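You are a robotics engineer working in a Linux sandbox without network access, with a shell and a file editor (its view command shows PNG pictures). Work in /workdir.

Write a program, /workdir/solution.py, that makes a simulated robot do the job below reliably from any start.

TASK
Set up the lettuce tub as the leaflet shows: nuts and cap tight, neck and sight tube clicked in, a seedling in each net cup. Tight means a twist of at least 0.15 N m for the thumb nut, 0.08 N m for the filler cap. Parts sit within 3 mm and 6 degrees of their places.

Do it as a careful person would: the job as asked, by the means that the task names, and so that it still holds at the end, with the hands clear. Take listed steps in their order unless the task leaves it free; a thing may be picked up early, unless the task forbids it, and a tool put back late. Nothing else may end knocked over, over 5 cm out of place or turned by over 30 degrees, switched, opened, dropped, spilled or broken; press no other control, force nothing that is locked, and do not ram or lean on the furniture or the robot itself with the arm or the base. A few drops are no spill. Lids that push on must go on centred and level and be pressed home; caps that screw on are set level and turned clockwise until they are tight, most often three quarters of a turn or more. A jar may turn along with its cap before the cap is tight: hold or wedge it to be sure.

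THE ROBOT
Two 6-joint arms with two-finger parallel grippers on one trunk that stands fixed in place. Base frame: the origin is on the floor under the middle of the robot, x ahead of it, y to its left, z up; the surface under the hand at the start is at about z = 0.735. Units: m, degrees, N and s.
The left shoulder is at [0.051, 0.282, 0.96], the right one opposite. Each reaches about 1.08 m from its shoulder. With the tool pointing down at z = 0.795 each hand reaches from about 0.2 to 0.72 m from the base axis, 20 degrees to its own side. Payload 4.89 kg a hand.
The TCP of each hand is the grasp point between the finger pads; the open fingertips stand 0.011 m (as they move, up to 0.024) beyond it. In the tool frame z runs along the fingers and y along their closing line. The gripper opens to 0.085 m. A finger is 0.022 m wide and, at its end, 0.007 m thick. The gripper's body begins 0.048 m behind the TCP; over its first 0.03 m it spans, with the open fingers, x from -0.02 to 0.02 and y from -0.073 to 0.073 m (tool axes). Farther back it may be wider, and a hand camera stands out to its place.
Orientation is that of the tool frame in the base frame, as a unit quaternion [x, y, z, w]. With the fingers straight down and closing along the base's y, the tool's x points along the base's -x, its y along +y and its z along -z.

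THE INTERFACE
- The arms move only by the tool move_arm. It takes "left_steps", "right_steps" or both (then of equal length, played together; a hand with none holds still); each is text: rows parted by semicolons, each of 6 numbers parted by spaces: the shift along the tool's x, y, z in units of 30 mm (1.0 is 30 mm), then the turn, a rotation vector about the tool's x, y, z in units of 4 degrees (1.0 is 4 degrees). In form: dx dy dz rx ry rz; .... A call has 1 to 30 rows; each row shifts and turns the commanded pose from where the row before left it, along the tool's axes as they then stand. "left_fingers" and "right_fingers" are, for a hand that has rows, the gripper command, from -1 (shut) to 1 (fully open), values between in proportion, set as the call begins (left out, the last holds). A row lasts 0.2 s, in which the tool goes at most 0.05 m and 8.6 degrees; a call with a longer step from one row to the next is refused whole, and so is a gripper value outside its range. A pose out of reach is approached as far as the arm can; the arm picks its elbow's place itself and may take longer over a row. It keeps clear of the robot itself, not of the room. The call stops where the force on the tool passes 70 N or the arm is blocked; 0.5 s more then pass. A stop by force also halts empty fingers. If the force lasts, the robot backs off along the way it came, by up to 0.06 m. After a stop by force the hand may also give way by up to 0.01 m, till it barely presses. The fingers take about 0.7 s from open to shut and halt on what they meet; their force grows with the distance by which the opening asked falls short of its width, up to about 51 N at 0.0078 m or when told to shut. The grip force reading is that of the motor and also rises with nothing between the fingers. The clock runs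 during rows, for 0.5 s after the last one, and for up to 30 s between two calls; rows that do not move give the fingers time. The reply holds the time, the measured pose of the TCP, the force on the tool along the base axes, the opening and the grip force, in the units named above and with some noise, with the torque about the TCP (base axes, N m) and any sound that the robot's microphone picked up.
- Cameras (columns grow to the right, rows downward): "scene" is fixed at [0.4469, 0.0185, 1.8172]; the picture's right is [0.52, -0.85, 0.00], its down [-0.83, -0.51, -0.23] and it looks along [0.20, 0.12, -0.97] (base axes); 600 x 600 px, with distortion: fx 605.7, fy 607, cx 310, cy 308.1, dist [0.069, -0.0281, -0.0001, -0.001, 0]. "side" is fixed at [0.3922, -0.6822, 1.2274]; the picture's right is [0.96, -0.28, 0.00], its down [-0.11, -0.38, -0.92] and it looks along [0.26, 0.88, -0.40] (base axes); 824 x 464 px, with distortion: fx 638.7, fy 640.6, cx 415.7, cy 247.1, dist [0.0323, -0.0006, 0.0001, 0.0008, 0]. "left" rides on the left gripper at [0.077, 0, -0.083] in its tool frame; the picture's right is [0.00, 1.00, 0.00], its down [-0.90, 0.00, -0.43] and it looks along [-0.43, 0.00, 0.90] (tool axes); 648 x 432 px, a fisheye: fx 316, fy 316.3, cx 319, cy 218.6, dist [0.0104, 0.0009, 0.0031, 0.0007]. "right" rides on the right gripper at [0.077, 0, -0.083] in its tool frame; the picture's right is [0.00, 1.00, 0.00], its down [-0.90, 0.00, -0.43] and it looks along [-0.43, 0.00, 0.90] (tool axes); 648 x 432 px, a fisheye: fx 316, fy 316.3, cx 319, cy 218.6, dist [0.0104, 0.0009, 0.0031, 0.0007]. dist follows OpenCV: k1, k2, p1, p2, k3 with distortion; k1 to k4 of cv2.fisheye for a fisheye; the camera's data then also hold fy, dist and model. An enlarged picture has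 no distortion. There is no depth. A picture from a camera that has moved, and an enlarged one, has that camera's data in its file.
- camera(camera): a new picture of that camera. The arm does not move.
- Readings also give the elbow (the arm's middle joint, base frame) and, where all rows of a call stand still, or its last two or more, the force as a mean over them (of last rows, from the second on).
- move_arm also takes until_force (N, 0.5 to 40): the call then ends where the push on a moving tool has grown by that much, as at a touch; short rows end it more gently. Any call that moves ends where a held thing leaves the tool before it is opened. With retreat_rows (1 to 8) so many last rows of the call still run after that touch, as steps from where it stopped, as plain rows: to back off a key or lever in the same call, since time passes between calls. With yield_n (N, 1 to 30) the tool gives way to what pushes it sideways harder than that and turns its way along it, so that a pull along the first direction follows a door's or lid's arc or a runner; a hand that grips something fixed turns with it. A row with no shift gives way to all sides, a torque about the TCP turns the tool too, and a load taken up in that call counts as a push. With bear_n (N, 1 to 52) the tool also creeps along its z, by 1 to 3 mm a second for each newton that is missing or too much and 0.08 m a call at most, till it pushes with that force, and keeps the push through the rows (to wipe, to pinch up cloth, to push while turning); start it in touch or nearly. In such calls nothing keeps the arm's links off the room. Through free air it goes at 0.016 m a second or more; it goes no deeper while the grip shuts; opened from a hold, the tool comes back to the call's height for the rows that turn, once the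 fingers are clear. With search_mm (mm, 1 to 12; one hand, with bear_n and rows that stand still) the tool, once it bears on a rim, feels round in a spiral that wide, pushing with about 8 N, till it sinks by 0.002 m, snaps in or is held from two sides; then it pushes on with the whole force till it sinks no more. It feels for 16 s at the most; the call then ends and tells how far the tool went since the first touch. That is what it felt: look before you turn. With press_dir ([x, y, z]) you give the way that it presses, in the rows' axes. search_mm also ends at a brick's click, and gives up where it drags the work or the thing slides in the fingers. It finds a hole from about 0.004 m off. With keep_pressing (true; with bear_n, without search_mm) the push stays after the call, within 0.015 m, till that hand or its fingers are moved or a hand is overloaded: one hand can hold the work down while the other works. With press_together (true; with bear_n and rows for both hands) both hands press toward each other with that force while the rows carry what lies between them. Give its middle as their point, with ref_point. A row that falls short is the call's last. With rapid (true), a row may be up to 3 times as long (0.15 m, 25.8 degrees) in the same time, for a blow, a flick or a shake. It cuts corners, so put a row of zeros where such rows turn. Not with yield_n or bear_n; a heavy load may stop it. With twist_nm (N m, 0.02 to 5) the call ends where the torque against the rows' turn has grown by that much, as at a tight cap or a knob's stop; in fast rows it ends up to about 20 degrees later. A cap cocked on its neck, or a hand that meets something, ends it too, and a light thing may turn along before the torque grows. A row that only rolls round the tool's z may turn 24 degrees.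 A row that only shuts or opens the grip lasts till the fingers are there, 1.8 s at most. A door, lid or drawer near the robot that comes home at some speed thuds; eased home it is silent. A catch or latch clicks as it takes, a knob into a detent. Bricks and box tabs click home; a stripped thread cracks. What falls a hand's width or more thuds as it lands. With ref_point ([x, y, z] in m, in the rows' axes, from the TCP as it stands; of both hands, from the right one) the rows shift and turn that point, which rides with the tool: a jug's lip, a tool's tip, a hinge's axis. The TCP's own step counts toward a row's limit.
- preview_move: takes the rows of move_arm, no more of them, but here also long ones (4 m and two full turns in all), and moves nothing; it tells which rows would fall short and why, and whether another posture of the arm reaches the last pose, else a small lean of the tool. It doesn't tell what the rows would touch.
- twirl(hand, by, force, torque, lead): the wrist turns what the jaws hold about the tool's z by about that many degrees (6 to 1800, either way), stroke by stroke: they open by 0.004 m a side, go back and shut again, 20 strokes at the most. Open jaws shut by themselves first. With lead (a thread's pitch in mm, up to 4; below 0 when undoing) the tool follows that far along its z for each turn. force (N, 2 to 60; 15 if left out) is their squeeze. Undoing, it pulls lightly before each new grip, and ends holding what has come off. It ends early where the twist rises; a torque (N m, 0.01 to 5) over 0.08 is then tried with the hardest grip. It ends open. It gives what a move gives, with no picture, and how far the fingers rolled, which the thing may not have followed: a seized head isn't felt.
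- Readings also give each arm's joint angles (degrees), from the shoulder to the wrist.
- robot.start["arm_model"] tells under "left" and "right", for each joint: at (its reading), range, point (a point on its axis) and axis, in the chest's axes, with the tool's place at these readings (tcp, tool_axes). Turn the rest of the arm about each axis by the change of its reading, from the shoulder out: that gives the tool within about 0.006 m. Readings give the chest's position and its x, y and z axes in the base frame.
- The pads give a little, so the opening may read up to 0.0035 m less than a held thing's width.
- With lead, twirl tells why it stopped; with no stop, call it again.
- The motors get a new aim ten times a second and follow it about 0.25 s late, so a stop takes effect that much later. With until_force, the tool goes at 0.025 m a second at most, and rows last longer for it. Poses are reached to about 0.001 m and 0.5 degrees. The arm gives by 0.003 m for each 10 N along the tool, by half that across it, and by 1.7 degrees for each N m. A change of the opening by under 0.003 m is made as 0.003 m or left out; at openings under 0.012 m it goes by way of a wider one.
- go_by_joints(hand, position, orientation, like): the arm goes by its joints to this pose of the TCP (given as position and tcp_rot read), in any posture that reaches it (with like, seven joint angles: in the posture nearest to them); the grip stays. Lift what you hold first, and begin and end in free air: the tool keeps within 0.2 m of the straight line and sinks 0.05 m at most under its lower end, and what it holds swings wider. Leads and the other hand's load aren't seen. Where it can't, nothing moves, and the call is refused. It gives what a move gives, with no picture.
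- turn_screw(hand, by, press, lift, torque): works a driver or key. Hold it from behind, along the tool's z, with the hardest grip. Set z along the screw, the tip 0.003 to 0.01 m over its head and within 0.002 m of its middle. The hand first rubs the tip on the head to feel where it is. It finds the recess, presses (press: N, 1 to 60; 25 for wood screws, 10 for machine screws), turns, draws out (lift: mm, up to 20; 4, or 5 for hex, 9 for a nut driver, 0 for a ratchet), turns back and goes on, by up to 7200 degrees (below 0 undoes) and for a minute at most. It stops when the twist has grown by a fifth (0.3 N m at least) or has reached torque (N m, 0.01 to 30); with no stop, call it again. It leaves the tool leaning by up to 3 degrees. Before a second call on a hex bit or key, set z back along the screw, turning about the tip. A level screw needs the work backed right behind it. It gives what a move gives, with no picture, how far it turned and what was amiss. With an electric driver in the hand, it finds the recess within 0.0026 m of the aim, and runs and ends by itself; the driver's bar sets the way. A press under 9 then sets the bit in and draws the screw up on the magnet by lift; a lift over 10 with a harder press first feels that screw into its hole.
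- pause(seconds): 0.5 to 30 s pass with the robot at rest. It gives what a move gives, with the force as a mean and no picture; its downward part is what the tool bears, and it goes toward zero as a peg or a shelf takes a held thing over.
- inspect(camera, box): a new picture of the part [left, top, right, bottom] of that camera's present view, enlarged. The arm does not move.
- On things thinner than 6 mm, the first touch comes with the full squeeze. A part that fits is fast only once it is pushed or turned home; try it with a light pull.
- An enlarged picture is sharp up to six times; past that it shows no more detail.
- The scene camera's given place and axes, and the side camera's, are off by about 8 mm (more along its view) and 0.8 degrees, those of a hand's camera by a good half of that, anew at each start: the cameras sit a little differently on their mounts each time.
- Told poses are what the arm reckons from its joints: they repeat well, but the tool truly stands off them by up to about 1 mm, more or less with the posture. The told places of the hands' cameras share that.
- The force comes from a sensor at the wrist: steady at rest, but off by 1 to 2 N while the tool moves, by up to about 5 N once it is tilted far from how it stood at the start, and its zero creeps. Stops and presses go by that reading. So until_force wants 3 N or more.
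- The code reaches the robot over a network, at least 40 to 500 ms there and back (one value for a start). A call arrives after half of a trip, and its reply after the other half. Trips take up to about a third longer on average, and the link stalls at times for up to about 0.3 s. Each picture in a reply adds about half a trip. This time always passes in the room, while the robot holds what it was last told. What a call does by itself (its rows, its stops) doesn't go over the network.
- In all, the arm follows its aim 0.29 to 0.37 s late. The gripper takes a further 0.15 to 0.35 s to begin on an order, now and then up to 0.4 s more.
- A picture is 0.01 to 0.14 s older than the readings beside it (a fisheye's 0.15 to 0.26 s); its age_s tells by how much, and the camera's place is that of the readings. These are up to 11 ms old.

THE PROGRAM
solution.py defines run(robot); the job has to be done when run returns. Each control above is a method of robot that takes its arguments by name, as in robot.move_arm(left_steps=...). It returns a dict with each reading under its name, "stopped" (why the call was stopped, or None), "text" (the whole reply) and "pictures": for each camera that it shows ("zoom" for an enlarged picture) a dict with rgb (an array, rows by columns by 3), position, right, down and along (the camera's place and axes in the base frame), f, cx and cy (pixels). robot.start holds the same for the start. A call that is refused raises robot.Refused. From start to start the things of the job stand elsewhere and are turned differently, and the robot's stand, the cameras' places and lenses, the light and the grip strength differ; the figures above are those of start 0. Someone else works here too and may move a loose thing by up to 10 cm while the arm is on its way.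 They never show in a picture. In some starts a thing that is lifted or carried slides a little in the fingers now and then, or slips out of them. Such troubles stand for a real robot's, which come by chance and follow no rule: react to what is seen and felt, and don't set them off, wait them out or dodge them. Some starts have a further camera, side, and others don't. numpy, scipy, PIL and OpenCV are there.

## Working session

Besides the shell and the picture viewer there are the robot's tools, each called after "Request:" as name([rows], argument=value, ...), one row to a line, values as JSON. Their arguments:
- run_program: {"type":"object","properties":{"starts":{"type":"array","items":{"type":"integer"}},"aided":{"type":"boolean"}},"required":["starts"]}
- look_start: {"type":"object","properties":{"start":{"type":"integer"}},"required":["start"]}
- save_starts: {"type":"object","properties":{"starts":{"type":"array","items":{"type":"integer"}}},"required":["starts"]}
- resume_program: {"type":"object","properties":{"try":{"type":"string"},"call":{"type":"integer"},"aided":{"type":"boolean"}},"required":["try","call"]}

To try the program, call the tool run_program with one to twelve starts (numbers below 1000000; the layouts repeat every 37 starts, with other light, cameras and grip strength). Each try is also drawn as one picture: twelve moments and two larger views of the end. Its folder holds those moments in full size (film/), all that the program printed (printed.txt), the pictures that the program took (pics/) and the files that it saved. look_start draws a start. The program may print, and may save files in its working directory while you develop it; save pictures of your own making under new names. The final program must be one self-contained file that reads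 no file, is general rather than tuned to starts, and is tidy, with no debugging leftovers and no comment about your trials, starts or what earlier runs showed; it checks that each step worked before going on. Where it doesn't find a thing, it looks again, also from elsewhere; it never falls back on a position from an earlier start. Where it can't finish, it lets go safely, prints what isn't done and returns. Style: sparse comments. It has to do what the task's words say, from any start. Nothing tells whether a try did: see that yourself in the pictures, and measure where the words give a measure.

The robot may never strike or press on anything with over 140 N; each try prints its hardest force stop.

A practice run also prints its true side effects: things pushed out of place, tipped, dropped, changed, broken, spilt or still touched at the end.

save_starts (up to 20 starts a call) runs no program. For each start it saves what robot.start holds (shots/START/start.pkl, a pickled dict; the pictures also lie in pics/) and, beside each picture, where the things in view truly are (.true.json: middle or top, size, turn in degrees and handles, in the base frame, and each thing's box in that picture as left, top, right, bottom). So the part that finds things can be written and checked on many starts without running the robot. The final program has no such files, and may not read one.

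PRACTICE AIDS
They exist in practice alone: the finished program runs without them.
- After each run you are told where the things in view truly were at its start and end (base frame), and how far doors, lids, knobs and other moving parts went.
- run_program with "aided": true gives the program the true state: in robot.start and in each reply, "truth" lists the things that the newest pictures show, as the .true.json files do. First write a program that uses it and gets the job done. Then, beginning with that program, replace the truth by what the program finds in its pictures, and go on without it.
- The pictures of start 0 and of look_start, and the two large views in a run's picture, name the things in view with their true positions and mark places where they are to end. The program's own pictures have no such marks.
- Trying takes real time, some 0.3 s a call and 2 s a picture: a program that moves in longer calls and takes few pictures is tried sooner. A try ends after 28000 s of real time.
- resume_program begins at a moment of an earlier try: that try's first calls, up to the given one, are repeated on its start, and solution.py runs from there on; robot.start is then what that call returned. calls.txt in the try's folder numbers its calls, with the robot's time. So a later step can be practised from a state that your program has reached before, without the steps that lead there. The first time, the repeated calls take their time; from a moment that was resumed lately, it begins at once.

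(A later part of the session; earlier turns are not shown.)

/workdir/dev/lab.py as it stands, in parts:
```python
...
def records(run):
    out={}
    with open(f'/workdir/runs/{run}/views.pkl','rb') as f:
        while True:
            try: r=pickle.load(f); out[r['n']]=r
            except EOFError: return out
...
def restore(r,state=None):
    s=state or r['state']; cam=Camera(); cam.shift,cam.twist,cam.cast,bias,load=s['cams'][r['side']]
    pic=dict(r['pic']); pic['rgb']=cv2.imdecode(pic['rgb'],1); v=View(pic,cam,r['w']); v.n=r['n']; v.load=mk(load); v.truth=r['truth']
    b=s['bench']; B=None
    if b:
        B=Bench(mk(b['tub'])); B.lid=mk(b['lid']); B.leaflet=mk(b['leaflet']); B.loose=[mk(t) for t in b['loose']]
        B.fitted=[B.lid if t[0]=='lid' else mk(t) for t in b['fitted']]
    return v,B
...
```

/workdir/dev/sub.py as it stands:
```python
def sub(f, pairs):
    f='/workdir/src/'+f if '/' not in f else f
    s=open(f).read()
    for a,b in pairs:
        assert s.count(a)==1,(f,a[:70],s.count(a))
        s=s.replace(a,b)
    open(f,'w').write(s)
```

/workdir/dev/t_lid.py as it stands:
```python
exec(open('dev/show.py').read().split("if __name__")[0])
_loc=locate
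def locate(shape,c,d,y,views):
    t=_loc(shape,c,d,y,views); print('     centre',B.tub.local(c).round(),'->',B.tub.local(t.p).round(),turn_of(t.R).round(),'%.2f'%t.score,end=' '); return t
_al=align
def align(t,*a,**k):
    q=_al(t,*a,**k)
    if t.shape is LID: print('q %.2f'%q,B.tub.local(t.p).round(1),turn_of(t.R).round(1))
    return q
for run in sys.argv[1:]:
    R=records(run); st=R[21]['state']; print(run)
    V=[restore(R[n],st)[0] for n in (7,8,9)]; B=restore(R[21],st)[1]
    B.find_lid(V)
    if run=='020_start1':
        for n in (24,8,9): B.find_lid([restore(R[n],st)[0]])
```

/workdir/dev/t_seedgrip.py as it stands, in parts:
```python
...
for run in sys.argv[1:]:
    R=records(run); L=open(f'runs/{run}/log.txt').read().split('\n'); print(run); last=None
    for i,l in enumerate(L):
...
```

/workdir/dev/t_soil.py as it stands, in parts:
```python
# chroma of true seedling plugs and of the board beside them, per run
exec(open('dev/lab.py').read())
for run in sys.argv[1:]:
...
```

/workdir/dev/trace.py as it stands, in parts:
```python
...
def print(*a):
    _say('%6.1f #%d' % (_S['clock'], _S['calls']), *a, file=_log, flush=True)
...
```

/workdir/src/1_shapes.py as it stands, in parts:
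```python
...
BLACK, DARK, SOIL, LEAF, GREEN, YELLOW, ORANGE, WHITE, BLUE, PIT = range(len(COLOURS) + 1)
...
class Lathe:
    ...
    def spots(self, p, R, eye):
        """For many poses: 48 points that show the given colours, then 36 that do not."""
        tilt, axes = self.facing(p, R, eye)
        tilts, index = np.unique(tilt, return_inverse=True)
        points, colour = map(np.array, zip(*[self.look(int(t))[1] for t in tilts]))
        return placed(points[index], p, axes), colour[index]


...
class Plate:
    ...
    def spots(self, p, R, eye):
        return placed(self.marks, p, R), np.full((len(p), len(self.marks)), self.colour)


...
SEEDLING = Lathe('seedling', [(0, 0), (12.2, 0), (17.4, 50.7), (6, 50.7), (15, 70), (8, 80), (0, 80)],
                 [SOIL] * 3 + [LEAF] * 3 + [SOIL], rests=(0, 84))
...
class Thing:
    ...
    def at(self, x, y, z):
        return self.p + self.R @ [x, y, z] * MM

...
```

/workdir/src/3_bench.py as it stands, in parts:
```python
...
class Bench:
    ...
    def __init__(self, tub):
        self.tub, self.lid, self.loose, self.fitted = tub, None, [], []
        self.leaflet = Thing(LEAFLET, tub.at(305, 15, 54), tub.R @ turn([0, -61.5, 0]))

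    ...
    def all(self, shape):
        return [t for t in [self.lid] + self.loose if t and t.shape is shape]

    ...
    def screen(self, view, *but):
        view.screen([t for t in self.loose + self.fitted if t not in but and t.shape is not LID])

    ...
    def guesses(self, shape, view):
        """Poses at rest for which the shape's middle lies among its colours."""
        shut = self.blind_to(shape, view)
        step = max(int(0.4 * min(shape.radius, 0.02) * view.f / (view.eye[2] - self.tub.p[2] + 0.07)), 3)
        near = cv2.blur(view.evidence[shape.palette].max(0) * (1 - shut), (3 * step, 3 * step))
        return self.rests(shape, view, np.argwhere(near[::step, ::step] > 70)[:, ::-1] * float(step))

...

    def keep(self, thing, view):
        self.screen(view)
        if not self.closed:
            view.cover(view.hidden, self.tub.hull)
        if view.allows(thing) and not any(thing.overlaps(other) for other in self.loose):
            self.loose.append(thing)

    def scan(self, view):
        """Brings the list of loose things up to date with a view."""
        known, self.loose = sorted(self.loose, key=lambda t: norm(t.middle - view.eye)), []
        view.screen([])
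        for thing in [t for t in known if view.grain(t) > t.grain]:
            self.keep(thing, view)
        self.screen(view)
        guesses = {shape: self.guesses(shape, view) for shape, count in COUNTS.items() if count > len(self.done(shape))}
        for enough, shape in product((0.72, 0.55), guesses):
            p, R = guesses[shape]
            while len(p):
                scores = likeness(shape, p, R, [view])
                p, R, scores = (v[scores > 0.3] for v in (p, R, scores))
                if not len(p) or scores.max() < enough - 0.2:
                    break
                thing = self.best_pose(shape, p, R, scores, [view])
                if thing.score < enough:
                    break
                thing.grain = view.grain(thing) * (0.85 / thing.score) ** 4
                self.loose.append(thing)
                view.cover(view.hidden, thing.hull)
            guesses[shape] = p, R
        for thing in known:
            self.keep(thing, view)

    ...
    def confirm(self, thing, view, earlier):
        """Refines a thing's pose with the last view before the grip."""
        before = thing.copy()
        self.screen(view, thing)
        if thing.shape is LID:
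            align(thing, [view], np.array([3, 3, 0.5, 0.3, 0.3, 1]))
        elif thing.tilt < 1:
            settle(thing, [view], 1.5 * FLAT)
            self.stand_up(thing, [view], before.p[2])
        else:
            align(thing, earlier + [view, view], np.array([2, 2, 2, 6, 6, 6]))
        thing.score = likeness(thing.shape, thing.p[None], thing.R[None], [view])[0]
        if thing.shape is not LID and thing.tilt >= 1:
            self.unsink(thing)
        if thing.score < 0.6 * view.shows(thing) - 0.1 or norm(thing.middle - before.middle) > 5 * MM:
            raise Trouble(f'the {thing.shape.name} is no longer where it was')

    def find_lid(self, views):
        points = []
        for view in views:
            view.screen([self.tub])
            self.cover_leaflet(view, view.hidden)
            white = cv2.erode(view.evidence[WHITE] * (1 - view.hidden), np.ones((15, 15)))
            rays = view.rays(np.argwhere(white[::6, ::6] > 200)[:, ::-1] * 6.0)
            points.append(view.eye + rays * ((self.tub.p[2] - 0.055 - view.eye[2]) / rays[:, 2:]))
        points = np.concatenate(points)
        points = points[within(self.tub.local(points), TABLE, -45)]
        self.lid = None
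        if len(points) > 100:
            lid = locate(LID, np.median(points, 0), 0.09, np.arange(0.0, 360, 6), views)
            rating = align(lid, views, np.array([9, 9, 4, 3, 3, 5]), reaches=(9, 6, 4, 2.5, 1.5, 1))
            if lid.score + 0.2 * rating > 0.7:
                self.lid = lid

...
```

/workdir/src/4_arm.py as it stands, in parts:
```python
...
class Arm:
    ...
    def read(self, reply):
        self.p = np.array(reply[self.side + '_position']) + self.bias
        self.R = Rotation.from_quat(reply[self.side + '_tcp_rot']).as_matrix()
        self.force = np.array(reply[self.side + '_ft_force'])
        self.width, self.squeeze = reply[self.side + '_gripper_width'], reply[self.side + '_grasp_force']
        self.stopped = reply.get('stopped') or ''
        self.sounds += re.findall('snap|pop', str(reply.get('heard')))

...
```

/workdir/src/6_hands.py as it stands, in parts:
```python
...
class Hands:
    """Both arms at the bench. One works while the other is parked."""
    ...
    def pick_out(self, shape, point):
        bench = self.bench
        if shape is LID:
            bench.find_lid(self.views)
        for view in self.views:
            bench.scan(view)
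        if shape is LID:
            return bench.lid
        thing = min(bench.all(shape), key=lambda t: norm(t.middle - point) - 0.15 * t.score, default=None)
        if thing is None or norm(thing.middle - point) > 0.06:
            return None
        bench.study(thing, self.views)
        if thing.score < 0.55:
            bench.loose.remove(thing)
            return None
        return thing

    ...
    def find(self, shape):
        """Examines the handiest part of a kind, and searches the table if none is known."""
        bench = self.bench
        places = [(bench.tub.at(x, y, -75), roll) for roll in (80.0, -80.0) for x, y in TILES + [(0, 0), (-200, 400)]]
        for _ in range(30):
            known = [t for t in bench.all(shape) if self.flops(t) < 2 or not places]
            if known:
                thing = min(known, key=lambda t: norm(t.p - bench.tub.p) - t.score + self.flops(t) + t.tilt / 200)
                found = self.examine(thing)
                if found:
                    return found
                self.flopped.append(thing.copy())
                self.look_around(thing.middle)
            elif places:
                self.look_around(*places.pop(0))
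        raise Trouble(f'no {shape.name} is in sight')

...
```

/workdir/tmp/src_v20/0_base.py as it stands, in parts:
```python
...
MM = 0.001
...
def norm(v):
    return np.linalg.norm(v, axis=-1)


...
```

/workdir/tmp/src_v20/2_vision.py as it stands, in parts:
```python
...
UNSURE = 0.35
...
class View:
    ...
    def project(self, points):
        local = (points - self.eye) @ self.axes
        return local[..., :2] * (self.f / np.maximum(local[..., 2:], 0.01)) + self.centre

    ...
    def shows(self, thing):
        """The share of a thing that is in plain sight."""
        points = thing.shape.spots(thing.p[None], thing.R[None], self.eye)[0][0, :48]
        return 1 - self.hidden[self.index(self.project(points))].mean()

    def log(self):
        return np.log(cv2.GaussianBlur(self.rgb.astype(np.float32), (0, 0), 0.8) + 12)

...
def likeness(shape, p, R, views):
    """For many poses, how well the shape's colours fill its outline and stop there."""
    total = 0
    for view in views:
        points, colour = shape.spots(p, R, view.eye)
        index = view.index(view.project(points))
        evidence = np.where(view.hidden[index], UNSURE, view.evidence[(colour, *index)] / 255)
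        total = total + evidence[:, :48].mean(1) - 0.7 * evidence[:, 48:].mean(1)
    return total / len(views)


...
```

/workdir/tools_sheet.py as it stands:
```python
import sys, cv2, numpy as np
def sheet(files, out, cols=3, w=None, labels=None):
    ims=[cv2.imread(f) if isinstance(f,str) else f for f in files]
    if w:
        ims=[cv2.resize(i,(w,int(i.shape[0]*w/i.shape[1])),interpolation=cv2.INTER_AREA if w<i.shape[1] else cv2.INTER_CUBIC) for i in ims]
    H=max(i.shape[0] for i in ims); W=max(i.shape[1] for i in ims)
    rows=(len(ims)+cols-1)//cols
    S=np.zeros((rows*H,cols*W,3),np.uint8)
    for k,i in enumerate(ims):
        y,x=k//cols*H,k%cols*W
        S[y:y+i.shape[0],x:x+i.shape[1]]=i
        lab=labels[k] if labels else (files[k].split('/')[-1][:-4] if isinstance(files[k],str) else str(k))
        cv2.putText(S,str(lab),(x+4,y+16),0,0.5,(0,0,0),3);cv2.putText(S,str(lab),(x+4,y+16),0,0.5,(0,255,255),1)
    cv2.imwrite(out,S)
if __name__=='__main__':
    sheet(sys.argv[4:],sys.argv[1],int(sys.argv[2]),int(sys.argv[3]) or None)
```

```bash
cd /workdir && python3 dev/t_lid.py 020_start1 020_start2 020_start3 020_start5 020_start8 020_start9 020_start10 019_start0 019_start6 019_start7 019_start11 2>&1 | tail -40; grep -n -E 'examine seedling.*(None|s0\.[56])' runs/0{19,20,21}_*/log.txt | sed -e 's/runs\///' -e 's/\/log.txt:[0-9]*://' | cut -c1-170 | head -50
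```

```text
020_start1
     centre [  1. 272. -55.] -> [ 43. 281. -55.] [-0.  0. 90.] 0.74 q 0.17 [ 41.7 280.1 -52.9] [-1.3 -0.4 89.5]
     centre [-21. 282. -55.] -> [ 43. 278. -55.] [ -0.  -0. -90.] 0.65 q 0.14 [ 40.1 277.  -40.8] [ -6.   -3.8 -89.9]
     centre [ 21. 271. -55.] -> [ 46. 278. -55.] [ 0.  0. 89.] 0.84 q 1.10 [ 43.4 281.9 -53.6] [-0.2  0.1 89.3]
     centre [ -3. 277. -55.] -> [ 40. 283. -55.] [ 0.  0. 89.] 0.97 q 0.96 [ 41. 280. -53.] [ 0.6  0.3 89.4]
020_start2
     centre [ -1. 271. -55.] -> [ 45. 279. -55.] [-0.  0. 90.] 0.74 q 0.44 [ 42.8 280.1 -53.5] [-0.7 -0.1 89.7]
020_start3
     centre [  3. 273. -55.] -> [ 45. 278. -55.] [ 0.  0. 90.] 0.85 q 0.65 [ 44.5 280.5 -53.2] [-0.4 -0.  89.8]
020_start5
     centre [ -4. 272. -55.] -> [ 43. 279. -55.] [-0. -0. 90.] 0.77 q 0.39 [ 42.8 279.6 -54.5] [-1.   0.3 89.6]
020_start8
     centre [  3. 274. -55.] -> [ 42. 280. -55.] [ 0. -0. 91.] 0.79 q 0.53 [ 43.8 280.8 -54. ] [-0.5  0.4 89.6]
020_start9
     centre [  3. 273. -55.] -> [ 45. 278. -55.] [-0.  0. 90.] 0.81 q 0.74 [ 45.1 279.8 -54. ] [-0.1  0.2 89.9]
020_start10
     centre [  3. 272. -55.] -> [ 41. 280. -55.] [ 0.  0. 90.] 0.82 q 0.82 [ 44.4 279.9 -53.8] [-0.3  0.3 89.9]
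019_start0
     centre [  2. 273. -55.] -> [ 43. 279. -55.] [ 0. -0. 90.] 0.85 q 0.39 [ 43.5 280.  -53. ] [-0.6 -0.4 89.7]
019_start6
     centre [  0. 273. -55.] -> [ 44. 280. -55.] [-0.  0. 90.] 0.79 q 0.70 [ 44.4 280.4 -53.9] [-0.3  0.2 89.8]
019_start7
     centre [  3. 273. -55.] -> [ 46. 280. -55.] [ 0.  0. 91.] 0.89 q 0.27 [ 47.4 280.7 -52.8] [-0.  -0.2 90.4]
019_start11
     centre [ -2. 272. -55.] -> [ 41. 279. -55.] [ 0.  0. 90.] 0.76 q 0.75 [ 44.1 280.2 -54.2] [-0.4  0.2 89.9]
019_start01657.5 #656 examine seedling@[132.7 -37.  -71. ] t0 s0.68 -> None [174, 175]
019_start01671.7 #666 examine seedling@[132.4 -41.8 -71. ] t0 s0.68 -> seedling@[132.1 -38.9 -71. ] t0 s0.57 [179, 180]
019_start111419.7 #449 examine seedling@[122.8  47.  -71. ] t0 s0.75 -> seedling@[123.2  48.2 -71. ] t0 s0.67 [113, 114]
019_start71406.5 #595 examine seedling@[170.  172.4 -71. ] t0 s0.62 -> seedling@[171.4 173.5 -71. ] t0 s0.75 [148, 149]
019_start81353.6 #419 examine seedling@[168.  -33.3 -71. ] t0 s0.86 -> seedling@[168.6 -31.2 -65.1] t2 s0.69 [109, 110]
019_start81446.5 #460 examine seedling@[134.2 102.1 -71. ] t0 s0.75 -> seedling@[131.4 104.7 -66.6] t0 s0.67 [118, 119]
020_start11787.2 #659 examine seedling@[116.1 -33.4 -70. ] t0 s0.56 -> None [174, 175]
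020_start11796.4 #665 examine seedling@[143.  210.9 -54.7] t88 s0.89 -> seedling@[142.7 214.  -56.9] t86 s0.56 [177, 178]
020_start11919.1 #721 examine seedling@[114.3 -34.6 -70. ] t0 s0.56 -> None [190, 191]
020_start11980.8 #754 examine seedling@[100.1 -63.2 -63.8] t75 s0.66 -> None [204, 205]
020_start12013.9 #772 examine seedling@[116.5 -34.9 -70. ] t0 s0.75 -> None [212, 213]
020_start12023.0 #778 examine seedling@[115.3 -42.  -70. ] t0 s0.61 -> None [215, 216]
020_start12032.1 #784 examine seedling@[116.3 -34.4 -70. ] t0 s0.57 -> None [218, 219]
020_start12041.3 #790 examine seedling@[115.5 -42.4 -70. ] t0 s0.61 -> None [221, 222]
020_start12050.6 #796 examine seedling@[116.2 -34.3 -70. ] t0 s0.57 -> None [224, 225]
020_start12059.6 #802 examine seedling@[115.4 -38.8 -70. ] t0 s0.58 -> None [227, 228]
020_start12068.9 #808 examine seedling@[116.2 -34.6 -70. ] t0 s0.62 -> None [230, 231]
020_start12078.0 #814 examine seedling@[115.  -42.3 -70. ] t0 s0.61 -> None [233, 234]
020_start12169.1 #867 examine seedling@[116.2 -35.2 -70. ] t0 s0.72 -> None [258, 259]
020_start12178.2 #873 examine seedling@[115.1 -41.8 -70. ] t0 s0.63 -> None [261, 262]
020_start12269.4 #926 examine seedling@[116.6 -35.3 -70. ] t0 s0.73 -> None [286, 287]
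020_start12278.2 #932 examine seedling@[115.8 -33.4 -70. ] t0 s0.59 -> None [289, 290]
020_start12287.5 #938 examine seedling@[115.9 -42.4 -70. ] t0 s0.61 -> None [292, 293]
020_start12296.6 #944 examine seedling@[116.1 -34.4 -70. ] t0 s0.56 -> None [295, 296]
020_start12305.6 #950 examine seedling@[115.7 -35.5 -70. ] t0 s0.64 -> None [298, 299]
020_start12314.8 #956 examine seedling@[115.6 -37.6 -70. ] t0 s0.63 -> None [301, 302]
020_start12323.8 #962 examine seedling@[116.1 -33.7 -70. ] t0 s0.62 -> None [304, 305]
020_start12333.1 #968 examine seedling@[116.  -35.5 -70. ] t0 s0.60 -> None [307, 308]
020_start12342.3 #974 examine seedling@[115.1 -42.2 -70. ] t0 s0.63 -> None [310, 311]
020_start12351.2 #980 examine seedling@[113.9 -34.4 -70. ] t0 s0.56 -> None [313, 314]
020_start12360.3 #986 examine seedling@[115.8 -24.9 -70. ] t0 s0.58 -> None [316, 317]
020_start12369.1 #992 examine seedling@[115.9 -33.6 -70. ] t0 s0.60 -> None [319, 320]
020_start12460.2 #1045 examine seedling@[101.8 -59.  -70. ] t65 s0.72 -> None [344, 345]
020_start12551.5 #1098 examine seedling@[116.7 -35.  -70. ] t0 s0.76 -> None [369, 370]
020_start12560.5 #1104 examine seedling@[116.  -35.6 -70. ] t0 s0.60 -> None [372, 373]
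020_start12569.9 #1110 examine seedling@[114.9 -42.8 -70. ] t0 s0.64 -> None [375, 376]
020_start12579.1 #1116 examine seedling@[116.1 -34.2 -70. ] t0 s0.57 -> None [378, 379]
020_start12588.2 #1122 examine seedling@[116.  -33.6 -70. ] t0 s0.66 -> None [381, 382]
020_start12597.3 #1128 examine seedling@[115.7 -33.8 -70. ] t0 s0.62 -> None [384, 385]
020_start12606.3 #1134 examine seedling@[115.8 -35.6 -70. ] t0 s0.58 -> None [387, 388]
020_start12615.7 #1140 examine seedling@[116.3 -34.3 -70. ] t0 s0.61 -> None [390, 391]
020_start12624.9 #1146 examine seedling@[115.3 -42.3 -70. ] t0 s0.61 -> None [393, 394]
020_start12716.5 #1199 examine seedling@[116.4 -34.9 -70. ] t0 s0.71 -> None [418, 419]
020_start12725.6 #1205 examine seedling@[115.5 -36.2 -70. ] t0 s0.58 -> None [421, 422]
020_start12734.8 #1211 examine seedling@[115.2 -36.8 -70. ] t0 s0.61 -> None [424, 425]
020_start12744.2 #1217 examine seedling@[115.4 -37.7 -70. ] t0 s0.61 -> None [427, 428]
020_start12753.6 #1223 examine seedling@[115.6 -36.5 -70. ] t0 s0.61 -> None [430, 431]
020_start12762.6 #1229 examine seedling@[115.3 -42.  -70. ] t0 s0.63 -> None [433, 434]
020_start12839.6 #1272 examine seedling@[181.  -40.  -59.1] t82 s0.62 -> None [453, 454]
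020_start12861.4 #1282 examine seedling@[  92.3 -122.8  -47.3] t98 s0.56 -> seedling@[117.3 -34.1 -70. ] t0 s0.56 [457, 458]
```

```bash
cd /workdir && sed -i 's/if lid.score + 0.2 \* rating > 0.7:/if lid.score + 0.2 * rating > 0.66:/' src/3_bench.py && cat > dev/t_pick.py <<'E'
# replays every examine of a seedling; argv: weight of SOIL outside, runs
exec(open('dev/lab.py').read())
import re
W=float(sys.argv[1])
def likeness(shape, p, R, views):
    total = 0
    for view in views:
        points, colour = shape.spots(p, R, view.eye)
        index = view.index(view.project(points))
        evidence = np.where(view.hidden[index], UNSURE, view.evidence[(colour, *index)] / 255)
        total = total + evidence[:, :48].mean(1) - (np.where(colour[:, 48:] == SOIL, W, 0.7) * evidence[:, 48:]).mean(1)
    return total / len(views)
for run in sys.argv[2:]:
    R=records(run); out=[]; k=0
    for l in open(f'runs/{run}/log.txt'):
        m=re.search(r'examine seedling.*\[(\d+), (\d+)\]$',l)
        if not m: continue
        k+=1
        if k>12: break
        n1,n2=int(m[1]),int(m[2]); r=R[n2]; V=[restore(R[n1],r['state'])[0]]; v,B=restore(r); V.append(v)
        H=Hands.__new__(Hands); H.bench,H.views=B,V
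        t=H.pick_out(SEEDLING,r['centre'])
        T={tuple(x['centre']):x for n in (n1,n2) for x in R[n]['truth'] if 'seedl' in x['name']}.values()
        def near(t): return min(T,key=lambda x:norm(np.array(x['centre'])-t.at(0,0,42)),default=None)
        def d(t): return norm((np.array(near(t)['centre'])-t.at(0,0,42))[:2])/MM if T else 99
        false=['%.2f/t%.0f/d%.0f'%(x.score,x.tilt,d(x)) for x in B.all(SEEDLING) if d(x)>15 and max(w.shows(x) for w in (w.screen([]) or w for w in V))>0.7]
        out.append(('%d None'%n2 if not t else '%d s%.2f d%.1f t%.0f/%.0f'%(n2,t.score,d(t),t.tilt,near(t)['tilt']))+(' F'+','.join(false) if false else ''))
    print(run,' | '.join(out),flush=True)
E
RUNS="020_start1 020_start10 019_start0 019_start8 019_start11 020_start9 020_start2"; (python3 dev/t_pick.py 0.7 $RUNS > tmp/p7.txt 2>&1 & python3 dev/t_pick.py 0.35 $RUNS > tmp/p3.txt 2>&1; wait); cat tmp/p7.txt; echo; cat tmp/p3.txt
```

```text
020_start1 153 s0.84 d0.7 t0/0 | 160 s0.80 d1.1 t0/0 | 165 s0.76 d1.9 t0/0 | 170 s0.78 d1.3 t0/0 | 175 None | 178 s0.57 d2.2 t86/84 | 181 s0.74 d1.8 t94/84 | 184 s0.81 d2.7 t0/0 | 191 None | 205 None | 213 None | 216 None
020_start10 90 s0.69 d1.0 t0/0 | 95 s0.81 d1.8 t0/0 | 100 s0.74 d1.6 t0/0 | 105 s0.63 d0.3 t0/0 | 110 s0.83 d1.4 t0/0 | 115 s0.84 d1.7 t0/0
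019_start0 150 s0.78 d2.1 t0/0 | 155 s0.74 d1.7 t0/0 | 160 s0.71 d1.0 t0/0 | 165 s0.72 d1.1 t0/0 | 170 s0.76 d0.5 t0/0 | 175 None | 180 None
019_start8 110 s0.68 d1.1 t0/0 | 114 s0.81 d2.1 t0/0 | 119 s0.68 d1.7 t0/0 | 124 s0.78 d0.4 t0/0 | 129 s0.82 d2.0 t0/0 | 133 s0.83 d2.2 t0/0 | 137 s0.86 d0.8 t0/0 | 142 s0.80 d2.0 t0/0 | 146 s0.75 d2.3 t0/0 | 150 s0.76 d2.4 t0/0 | 154 s0.81 d2.0 t0/0 | 158 s0.76 d2.5 t0/0
019_start11 94 s0.79 d2.5 t0/0 F0.67/t84/d28 | 99 s0.82 d1.3 t0/0 | 104 s0.82 d1.5 t0/0 | 109 s0.83 d1.1 t0/0 | 114 s0.68 d0.2 t0/0 | 119 s0.84 d0.6 t0/0
020_start9 107 s0.82 d1.2 t0/0 | 112 s0.88 d1.4 t0/0 | 117 s0.81 d2.2 t0/0 | 122 s0.85 d0.7 t0/0 | 127 s0.81 d1.5 t0/0 | 132 s0.82 d0.7 t0/0
020_start2 168 s0.76 d1.8 t0/0 | 173 s0.77 d2.1 t0/0 | 178 s0.81 d0.8 t0/0 | 183 s0.81 d1.3 t0/0 | 188 s0.82 d1.8 t0/0 | 193 s0.77 d0.5 t0/0

020_start1 153 s0.84 d0.7 t0/0 F0.60/t86/d21 | 160 s0.81 d1.1 t0/0 | 165 s0.77 d1.9 t0/0 | 170 s0.77 d1.3 t0/0 | 175 s0.68 d1.1 t0/0 | 178 s0.62 d2.2 t86/84 | 181 s0.74 d1.3 t86/84 | 184 s0.81 d2.6 t0/0 | 191 s0.68 d1.3 t0/0 | 205 s0.68 d1.5 t0/0 | 213 s0.68 d1.2 t0/0 | 216 s0.67 d1.3 t0/0
020_start10 90 s0.75 d1.0 t0/0 | 95 s0.85 d1.8 t0/0 | 100 s0.81 d1.6 t0/0 F0.63/t98/d27 | 105 s0.75 d0.3 t0/0 | 110 s0.85 d1.4 t0/0 | 115 s0.86 d1.7 t0/0
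019_start0 150 s0.82 d2.1 t0/0 | 155 s0.79 d1.7 t0/0 | 160 s0.75 d1.0 t0/0 | 165 s0.79 d1.1 t0/0 | 170 s0.80 d0.5 t0/0 | 175 s0.66 d1.9 t0/0 | 180 s0.70 d1.9 t0/0
019_start8 110 s0.74 d1.1 t0/0 | 114 s0.81 d2.1 t0/0 | 119 s0.75 d1.7 t0/0 | 124 s0.79 d0.4 t0/0 | 129 s0.79 d2.0 t0/0 | 133 s0.79 d2.2 t0/0 | 137 s0.86 d0.8 t0/0 | 142 s0.83 d2.0 t0/0 | 146 s0.77 d2.3 t0/0 | 150 s0.77 d2.4 t0/0 | 154 s0.82 d2.0 t0/0 | 158 s0.77 d2.5 t0/0
019_start11 94 s0.81 d2.5 t0/0 | 99 s0.84 d1.3 t0/0 F0.66/t81/d27 | 104 s0.84 d1.5 t0/0 | 109 s0.83 d1.0 t0/0 | 114 s0.78 d0.2 t0/0 | 119 s0.85 d0.6 t0/0
020_start9 107 s0.82 d1.2 t0/0 | 112 s0.87 d1.4 t0/0 | 117 s0.82 d2.2 t0/0 | 122 s0.86 d0.7 t0/0 | 127 s0.84 d1.5 t0/0 | 132 s0.84 d0.7 t0/0
020_start2 168 s0.78 d1.8 t0/0 | 173 s0.78 d2.1 t0/0 | 178 s0.82 d0.8 t0/0 | 183 s0.83 d1.3 t0/0 | 188 s0.85 d1.8 t0/0 | 193 s0.80 d0.5 t0/0
```

```bash
cd /workdir && cat > /tmp/e2.py <<'E'
exec(open('dev/sub.py').read())
sub('2_vision.py',[
("""        total = total + evidence[:, :48].mean(1) - 0.7 * evidence[:, 48:].mean(1)
""","""        beyond = evidence[:, 48:] * np.where(colour[:, 48:] == SOIL, 0.35, 0.7)  # shadows pass for soil
        total = total + evidence[:, :48].mean(1) - beyond.mean(1)
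"""),
])
sub('3_bench.py',[
("self.tub, self.lid, self.loose, self.fitted = tub, None, [], []",
 "self.tub, self.lid, self.loose, self.fitted, self.missing = tub, None, [], [], None"),
('''    def keep(self, thing, view):''','''    def enough(self, shape):
        """The least likeness that counts as a find; it is less for a part that has long been missing."""
        return 0.45 if shape is self.missing else 0.55

    def keep(self, thing, view):'''),
('''        for enough, shape in product((0.72, 0.55), guesses):
            p, R = guesses[shape]
''','''        for margin, shape in product((0.17, 0), guesses):
            (p, R), enough = guesses[shape], self.enough(shape) + margin
'''),
('''        if thing.score < 0.6 * view.shows(thing) - 0.1 or norm(thing.middle - before.middle) > 5 * MM:
''','''        least = (self.enough(thing.shape) + 0.05) * view.shows(thing) - 0.1
        if thing.score < least or norm(thing.middle - before.middle) > 5 * MM:
'''),
])
sub('6_hands.py',[
("        if thing.score < 0.55:","        if thing.score < bench.enough(shape):"),
("""        for _ in range(30):
            known =""","""        for _ in range(30):
            bench.missing = shape if len(places) < 9 else None
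            known ="""),
])
E
python3 /tmp/e2.py && ./build.sh dev/trace.py
```

```text
1715 solution.py
```

Request:
run_program(starts=[12,13,14,15,16,17,18,19], aided=true)

```text
start 12: the program ran to its end; ended at 1133 s after 443 calls; force stops 0; side effects: none; picture: runs/022_start12/film.png
truly, at the start (base frame, m): level float middle [0.729, -0.146, 0.792], turned 21.0 degrees; holed tub lid middle [0.805, 0.46, 0.77], turned 0.0 degrees; net cup middle [0.677, -0.067, 0.767], turned -177.0 degrees; lettuce seedling middle [0.93, 0.354, 0.786], turned -90.0 degrees; net cup middle [0.6, -0.078, 0.758], turned -179.0 degrees; lettuce seedling middle [0.931, 0.284, 0.786], turned -23.0 degrees; net cup middle [0.76, -0.205, 0.767], turned -90.0 degrees; lettuce seedling middle [0.931, 0.216, 0.786], turned 44.0 degrees; net cup middle [0.845, -0.035, 0.767], turned -90.0 degrees; lettuce seedling middle [0.884, 0.133, 0.786], turned 52.0 degrees; net cup middle [0.845, -0.13, 0.767], turned 114.0 degrees; lettuce seedling middle [0.929, 0.075, 0.786], turned 178.0 degrees; net cup middle [0.845, -0.205, 0.767], turned -90.0 degrees; lettuce seedling middle [0.909, -0.035, 0.786], turned -81.0 degrees; thumb nut middle [0.536, -0.077, 0.742], turned -15.0 degrees; thumb nut middle [0.765, -0.057, 0.751], turned 98.0 degrees
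truly, at the end (base frame, m): level float middle [0.709, 0.079, 0.796], turned -3.0 degrees; holed tub lid middle [0.76, 0.178, 0.83], turned -90.0 degrees; net cup middle [0.677, -0.067, 0.767], turned -177.0 degrees; lettuce seedling middle [0.93, 0.353, 0.786], turned -90.0 degrees; net cup middle [0.6, -0.078, 0.758], turned -179.0 degrees; lettuce seedling middle [0.931, 0.284, 0.786], turned -23.0 degrees; net cup middle [0.76, -0.205, 0.767], turned -90.0 degrees; lettuce seedling middle [0.931, 0.215, 0.786], turned 44.0 degrees; net cup middle [0.845, -0.035, 0.767], turned -90.0 degrees; lettuce seedling middle [0.884, 0.133, 0.786], turned 52.0 degrees; net cup middle [0.845, -0.13, 0.767], turned 114.0 degrees; lettuce seedling middle [0.929, 0.075, 0.786], turned 178.0 degrees; net cup middle [0.845, -0.205, 0.767], turned -90.0 degrees; lettuce seedling middle [0.909, -0.036, 0.786], turned -81.0 degrees; thumb nut middle [0.761, 0.051, 0.827], turned -47.0 degrees; thumb nut middle [0.76, 0.307, 0.827], turned 97.0 degrees

start 13: the program ran to its end; ended at 1376 s after 518 calls; force stops 0; side effects: none; picture: runs/022_start13/film.png
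truly, at the start (base frame, m): level float middle [0.497, -0.224, 0.783], turned -167.0 degrees; holed tub lid middle [0.805, 0.46, 0.77], turned 0.0 degrees; net cup middle [0.752, -0.098, 0.767], turned 80.0 degrees; lettuce seedling middle [0.93, 0.354, 0.786], turned -90.0 degrees; net cup middle [0.537, -0.104, 0.758], turned 76.0 degrees; lettuce seedling middle [0.931, 0.285, 0.786], turned -23.0 degrees; net cup middle [0.77, -0.22, 0.767], turned 42.0 degrees; lettuce seedling middle [0.931, 0.216, 0.786], turned 44.0 degrees; net cup middle [0.772, -0.02, 0.767], turned -61.0 degrees; lettuce seedling middle [0.894, 0.137, 0.786], turned 176.0 degrees; net cup middle [0.845, -0.12, 0.767], turned -90.0 degrees; lettuce seedling middle [0.929, 0.075, 0.786], turned 178.0 degrees; net cup middle [0.845, -0.205, 0.767], turned -90.0 degrees; lettuce seedling middle [0.929, 0.004, 0.786], turned -115.0 degrees; thumb nut middle [0.688, -0.101, 0.751], turned -63.0 degrees; thumb nut middle [0.7, -0.217, 0.751], turned -74.0 degrees
truly, at the end (base frame, m): level float middle [0.709, 0.078, 0.796], turned 176.0 degrees; holed tub lid middle [0.761, 0.179, 0.83], turned -90.0 degrees; net cup middle [0.715, 0.267, 0.809], turned 80.0 degrees; lettuce seedling middle [0.715, 0.144, 0.831], turned 45.0 degrees; net cup middle [0.807, 0.206, 0.809], turned 152.0 degrees; lettuce seedling middle [0.715, 0.206, 0.831], turned -63.0 degrees; net cup middle [0.715, 0.143, 0.809], turned 98.0 degrees; lettuce seedling middle [0.715, 0.268, 0.831], turned -15.0 degrees; net cup middle [0.807, 0.268, 0.809], turned 31.0 degrees; lettuce seedling middle [0.806, 0.268, 0.831], turned -179.0 degrees; net cup middle [0.807, 0.144, 0.809], turned -90.0 degrees; lettuce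 seedling middle [0.805, 0.205, 0.831], turned -130.0 degrees; net cup middle [0.715, 0.206, 0.809], turned -45.0 degrees; lettuce seedling middle [0.807, 0.143, 0.831], turned -6.0 degrees; thumb nut middle [0.76, 0.307, 0.827], turned -87.0 degrees; thumb nut middle [0.761, 0.051, 0.827], turned -23.0 degrees

start 14: the program ran to its end; ended at 1623 s after 529 calls; force stops 1, the hardest at 70 N; side effects: none; picture: runs/022_start14/film.png
truly, at the start (base frame, m): level float middle [0.69, -0.17, 0.792], turned 147.0 degrees; holed tub lid middle [0.805, 0.36, 0.77], turned 0.0 degrees; net cup middle [0.76, -0.135, 0.767], turned -90.0 degrees; lettuce seedling middle [0.93, 0.254, 0.786], turned -90.0 degrees; net cup middle [0.76, -0.22, 0.767], turned -90.0 degrees; lettuce seedling middle [0.931, 0.185, 0.786], turned -23.0 degrees; net cup middle [0.486, -0.141, 0.758], turned -76.0 degrees; lettuce seedling middle [0.886, 0.121, 0.786], turned 170.0 degrees; net cup middle [0.852, -0.106, 0.767], turned -102.0 degrees; lettuce seedling middle [0.93, 0.046, 0.786], turned 111.0 degrees; net cup middle [0.845, -0.22, 0.767], turned -90.0 degrees; lettuce seedling middle [0.929, -0.025, 0.786], turned 178.0 degrees; net cup middle [0.871, -0.292, 0.767], turned -103.0 degrees; lettuce seedling middle [0.929, -0.096, 0.786], turned -115.0 degrees; thumb nut middle [0.751, -0.299, 0.751], turned 99.0 degrees; thumb nut middle [0.603, -0.142, 0.742], turned -45.0 degrees
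truly, at the end (base frame, m): level float middle [0.707, -0.02, 0.796], turned 129.0 degrees; holed tub lid middle [0.76, 0.081, 0.83], turned -90.0 degrees; net cup middle [0.808, 0.106, 0.809], turned -96.0 degrees; lettuce seedling middle [0.713, 0.105, 0.831], turned -78.0 degrees; net cup middle [0.716, 0.169, 0.809], turned -30.0 degrees; lettuce seedling middle [0.805, 0.042, 0.831], turned -79.0 degrees; net cup middle [0.714, 0.106, 0.809], turned -121.0 degrees; lettuce seedling middle [0.714, 0.044, 0.831], turned -73.0 degrees; net cup middle [0.808, 0.168, 0.809], turned -103.0 degrees; lettuce seedling middle [0.807, 0.169, 0.831], turned 147.0 degrees; net cup middle [0.806, 0.044, 0.809], turned -120.0 degrees; lettuce seedling middle [0.806, 0.105, 0.831], turned -135.0 degrees; net cup middle [0.715, 0.045, 0.809], turned -44.0 degrees; lettuce seedling middle [0.715, 0.168, 0.831], turned -148.0 degrees; thumb nut middle [0.76, -0.048, 0.827], turned 21.0 degrees; thumb nut middle [0.76, 0.208, 0.827], turned -40.0 degrees

start 15: the program ran to its end; ended at 1475 s after 625 calls; force stops 0; side effects: none; picture: runs/022_start15/film.png
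truly, at the start (base frame, m): level float middle [0.33, -0.042, 0.783], turned -77.0 degrees; holed tub lid middle [0.655, 0.51, 0.77], turned 0.0 degrees; net cup middle [0.426, -0.112, 0.758], turned 175.0 degrees; lettuce seedling middle [0.78, 0.404, 0.786], turned -90.0 degrees; net cup middle [0.611, -0.044, 0.767], turned 82.0 degrees; lettuce seedling middle [0.747, 0.332, 0.786], turned -110.0 degrees; net cup middle [0.503, 0.016, 0.767], turned 172.0 degrees; lettuce seedling middle [0.781, 0.266, 0.786], turned 44.0 degrees; net cup middle [0.708, 0.017, 0.767], turned -125.0 degrees; lettuce seedling middle [0.78, 0.196, 0.786], turned 111.0 degrees; net cup middle [0.695, -0.07, 0.767], turned -90.0 degrees; lettuce seedling middle [0.779, 0.125, 0.786], turned 178.0 degrees; net cup middle [0.695, -0.155, 0.767], turned -90.0 degrees; lettuce seedling middle [0.621, 0.049, 0.786], turned 142.0 degrees; thumb nut middle [0.51, -0.178, 0.751], turned 147.0 degrees; thumb nut middle [0.53, -0.1, 0.751], turned -90.0 degrees
truly, at the end (base frame, m): level float middle [0.558, 0.128, 0.796], turned 166.0 degrees; holed tub lid middle [0.61, 0.229, 0.83], turned -90.0 degrees; net cup middle [0.565, 0.255, 0.809], turned 160.0 degrees; lettuce seedling middle [0.565, 0.255, 0.831], turned -76.0 degrees; net cup middle [0.657, 0.255, 0.809], turned 172.0 degrees; lettuce seedling middle [0.656, 0.318, 0.831], turned 164.0 degrees; net cup middle [0.657, 0.317, 0.809], turned -128.0 degrees; lettuce seedling middle [0.656, 0.254, 0.831], turned -77.0 degrees; net cup middle [0.565, 0.317, 0.809], turned -91.0 degrees; lettuce seedling middle [0.564, 0.318, 0.831], turned 161.0 degrees; net cup middle [0.657, 0.193, 0.809], turned -133.0 degrees; lettuce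 seedling middle [0.656, 0.194, 0.831], turned 88.0 degrees; net cup middle [0.565, 0.194, 0.809], turned -16.0 degrees; lettuce seedling middle [0.565, 0.195, 0.831], turned 116.0 degrees; thumb nut middle [0.611, 0.102, 0.827], turned 162.0 degrees; thumb nut middle [0.61, 0.358, 0.827], turned -64.0 degrees

start 16: the program ran to its end; ended at 1383 s after 516 calls; force stops 0; side effects: none; picture: runs/022_start16/film.png
truly, at the start (base frame, m): level float middle [0.596, -0.128, 0.792], turned -81.0 degrees; holed tub lid middle [0.705, 0.41, 0.77], turned 0.0 degrees; net cup middle [0.66, -0.085, 0.767], turned -90.0 degrees; lettuce seedling middle [0.83, 0.304, 0.786], turned -90.0 degrees; net cup middle [0.66, -0.17, 0.767], turned -90.0 degrees; lettuce seedling middle [0.831, 0.234, 0.786], turned -23.0 degrees; net cup middle [0.595, -0.191, 0.767], turned -99.0 degrees; lettuce seedling middle [0.831, 0.166, 0.786], turned 44.0 degrees; net cup middle [0.745, -0.085, 0.767], turned -90.0 degrees; lettuce seedling middle [0.83, 0.096, 0.786], turned 111.0 degrees; net cup middle [0.745, -0.17, 0.767], turned -90.0 degrees; lettuce seedling middle [0.829, 0.025, 0.786], turned 178.0 degrees; net cup middle [0.765, -0.261, 0.767], turned 178.0 degrees; lettuce seedling middle [0.829, -0.046, 0.786], turned -115.0 degrees; thumb nut middle [0.454, -0.162, 0.742], turned 28.0 degrees; thumb nut middle [0.505, -0.132, 0.742], turned 51.0 degrees
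truly, at the end (base frame, m): level float middle [0.61, 0.031, 0.796], turned -83.0 degrees; holed tub lid middle [0.661, 0.13, 0.83], turned -90.0 degrees; net cup middle [0.707, 0.218, 0.809], turned -45.0 degrees; lettuce seedling middle [0.614, 0.094, 0.831], turned -76.0 degrees; net cup middle [0.615, 0.156, 0.809], turned -149.0 degrees; lettuce seedling middle [0.616, 0.219, 0.831], turned -2.0 degrees; net cup middle [0.614, 0.219, 0.809], turned -63.0 degrees; lettuce seedling middle [0.707, 0.093, 0.831], turned -76.0 degrees; net cup middle [0.707, 0.094, 0.809], turned 165.0 degrees; lettuce seedling middle [0.705, 0.219, 0.831], turned 162.0 degrees; net cup middle [0.707, 0.157, 0.809], turned -46.0 degrees; lettuce seedling middle [0.707, 0.158, 0.831], turned 89.0 degrees; net cup middle [0.614, 0.095, 0.809], turned -151.0 degrees; lettuce seedling middle [0.613, 0.156, 0.831], turned -136.0 degrees; thumb nut middle [0.661, 0.003, 0.827], turned 9.0 degrees; thumb nut middle [0.66, 0.259, 0.827], turned 53.0 degrees

start 17: the program ran to its end; ended at 1281 s after 477 calls; force stops 0; side effects: none; picture: runs/022_start17/film.png
truly, at the start (base frame, m): level float middle [0.587, -0.001, 0.792], turned -167.0 degrees; holed tub lid middle [0.705, 0.51, 0.77], turned 0.0 degrees; net cup middle [0.549, -0.164, 0.767], turned 107.0 degrees; lettuce seedling middle [0.83, 0.404, 0.786], turned -90.0 degrees; net cup middle [0.66, -0.059, 0.767], turned 106.0 degrees; lettuce seedling middle [0.831, 0.334, 0.786], turned -23.0 degrees; net cup middle [0.432, 0.018, 0.758], turned 82.0 degrees; lettuce seedling middle [0.831, 0.266, 0.786], turned 44.0 degrees; net cup middle [0.757, 0.028, 0.767], turned 57.0 degrees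; lettuce seedling middle [0.83, 0.196, 0.786], turned 111.0 degrees; net cup middle [0.745, -0.07, 0.767], turned -90.0 degrees; lettuce seedling middle [0.829, 0.125, 0.786], turned 178.0 degrees; net cup middle [0.745, -0.155, 0.767], turned -90.0 degrees; lettuce seedling middle [0.83, 0.054, 0.786], turned -115.0 degrees; thumb nut middle [0.58, -0.08, 0.751], turned -134.0 degrees; thumb nut middle [0.526, -0.002, 0.742], turned -72.0 degrees
truly, at the end (base frame, m): level float middle [0.609, 0.13, 0.796], turned -168.0 degrees; holed tub lid middle [0.661, 0.232, 0.83], turned -89.0 degrees; net cup middle [0.615, 0.256, 0.809], turned 108.0 degrees; lettuce seedling middle [0.617, 0.195, 0.831], turned 44.0 degrees; net cup middle [0.708, 0.196, 0.809], turned 107.0 degrees; lettuce seedling middle [0.615, 0.319, 0.831], turned -4.0 degrees; net cup middle [0.707, 0.258, 0.809], turned 143.0 degrees; lettuce seedling middle [0.707, 0.256, 0.831], turned -76.0 degrees; net cup middle [0.707, 0.32, 0.809], turned 87.0 degrees; lettuce seedling middle [0.706, 0.32, 0.831], turned 161.0 degrees; net cup middle [0.615, 0.319, 0.809], turned -41.0 degrees; lettuce seedling middle [0.708, 0.199, 0.831], turned 90.0 degrees; net cup middle [0.616, 0.195, 0.809], turned -60.0 degrees; lettuce seedling middle [0.615, 0.255, 0.831], turned -76.0 degrees; thumb nut middle [0.661, 0.359, 0.827], turned -168.0 degrees; thumb nut middle [0.662, 0.103, 0.827], turned 82.0 degrees

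start 18: the program ran to its end; ended at 1496 s after 531 calls; force stops 0; side effects: none; picture: runs/022_start18/film.png
truly, at the start (base frame, m): level float middle [0.63, -0.03, 0.792], turned -90.0 degrees; holed tub lid middle [0.755, 0.46, 0.77], turned 0.0 degrees; net cup middle [0.71, -0.035, 0.767], turned -90.0 degrees; lettuce seedling middle [0.88, 0.354, 0.786], turned -90.0 degrees; net cup middle [0.715, -0.135, 0.767], turned -175.0 degrees; lettuce seedling middle [0.836, 0.291, 0.786], turned 162.0 degrees; net cup middle [0.71, -0.205, 0.767], turned -90.0 degrees; lettuce seedling middle [0.881, 0.216, 0.786], turned 44.0 degrees; net cup middle [0.795, -0.035, 0.767], turned -90.0 degrees; lettuce seedling middle [0.846, 0.145, 0.786], turned 102.0 degrees; net cup middle [0.787, -0.132, 0.767], turned -7.0 degrees; lettuce seedling middle [0.879, 0.075, 0.786], turned 178.0 degrees; net cup middle [0.795, -0.205, 0.767], turned -90.0 degrees; lettuce seedling middle [0.879, 0.004, 0.786], turned -115.0 degrees; thumb nut middle [0.559, -0.059, 0.742], turned 72.0 degrees; thumb nut middle [0.518, -0.163, 0.742], turned 114.0 degrees
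truly, at the end (base frame, m): level float middle [0.659, 0.078, 0.796], turned -99.0 degrees; holed tub lid middle [0.711, 0.178, 0.83], turned -90.0 degrees; net cup middle [0.757, 0.204, 0.809], turned -1.0 degrees; lettuce seedling middle [0.664, 0.142, 0.831], turned -74.0 degrees; net cup middle [0.757, 0.141, 0.809], turned -172.0 degrees; lettuce seedling middle [0.756, 0.265, 0.831], turned 163.0 degrees; net cup middle [0.665, 0.203, 0.809], turned -107.0 degrees; lettuce seedling middle [0.758, 0.204, 0.831], turned -79.0 degrees; net cup middle [0.758, 0.266, 0.809], turned -64.0 degrees; lettuce seedling middle [0.665, 0.204, 0.831], turned 88.0 degrees; net cup middle [0.665, 0.266, 0.809], turned 25.0 degrees; lettuce seedling middle [0.757, 0.143, 0.831], turned 104.0 degrees; net cup middle [0.665, 0.142, 0.809], turned -76.0 degrees; lettuce seedling middle [0.665, 0.265, 0.831], turned -37.0 degrees; thumb nut middle [0.71, 0.307, 0.827], turned 53.0 degrees; thumb nut middle [0.711, 0.051, 0.827], turned 126.0 degrees

start 19: the program ran to its end; ended at 1335 s after 515 calls; force stops 0; side effects: none; picture: runs/022_start19/film.png
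truly, at the start (base frame, m): level float middle [0.58, 0.02, 0.792], turned -90.0 degrees; holed tub lid middle [0.705, 0.51, 0.77], turned 0.0 degrees; net cup middle [0.66, 0.015, 0.767], turned -90.0 degrees; lettuce seedling middle [0.83, 0.404, 0.786], turned -90.0 degrees; net cup middle [0.656, -0.085, 0.767], turned 7.0 degrees; lettuce seedling middle [0.831, 0.334, 0.786], turned -23.0 degrees; net cup middle [0.406, -0.029, 0.758], turned 57.0 degrees; lettuce seedling middle [0.831, 0.266, 0.786], turned 44.0 degrees; net cup middle [0.736, 0.036, 0.767], turned -118.0 degrees; lettuce seedling middle [0.83, 0.196, 0.786], turned 111.0 degrees; net cup middle [0.745, -0.07, 0.767], turned -90.0 degrees; lettuce seedling middle [0.829, 0.125, 0.786], turned 178.0 degrees; net cup middle [0.817, -0.106, 0.767], turned -110.0 degrees; lettuce seedling middle [0.83, 0.054, 0.786], turned -115.0 degrees; thumb nut middle [0.585, -0.175, 0.751], turned 162.0 degrees; thumb nut middle [0.676, -0.172, 0.751], turned 152.0 degrees
truly, at the end (base frame, m): level float middle [0.608, 0.131, 0.796], turned -93.0 degrees; holed tub lid middle [0.66, 0.231, 0.83], turned -90.0 degrees; net cup middle [0.707, 0.256, 0.809], turned 44.0 degrees; lettuce seedling middle [0.615, 0.196, 0.831], turned 44.0 degrees; net cup middle [0.706, 0.194, 0.809], turned -10.0 degrees; lettuce seedling middle [0.616, 0.318, 0.831], turned -4.0 degrees; net cup middle [0.615, 0.195, 0.809], turned 88.0 degrees; lettuce seedling middle [0.705, 0.192, 0.831], turned -78.0 degrees; net cup middle [0.707, 0.317, 0.809], turned -73.0 degrees; lettuce seedling middle [0.705, 0.317, 0.831], turned 166.0 degrees; net cup middle [0.616, 0.319, 0.809], turned -49.0 degrees; lettuce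 seedling middle [0.706, 0.258, 0.831], turned 89.0 degrees; net cup middle [0.615, 0.257, 0.809], turned -155.0 degrees; lettuce seedling middle [0.613, 0.256, 0.831], turned -78.0 degrees; thumb nut middle [0.66, 0.102, 0.827], turned -145.0 degrees; thumb nut middle [0.66, 0.358, 0.827], turned -122.0 degrees
```

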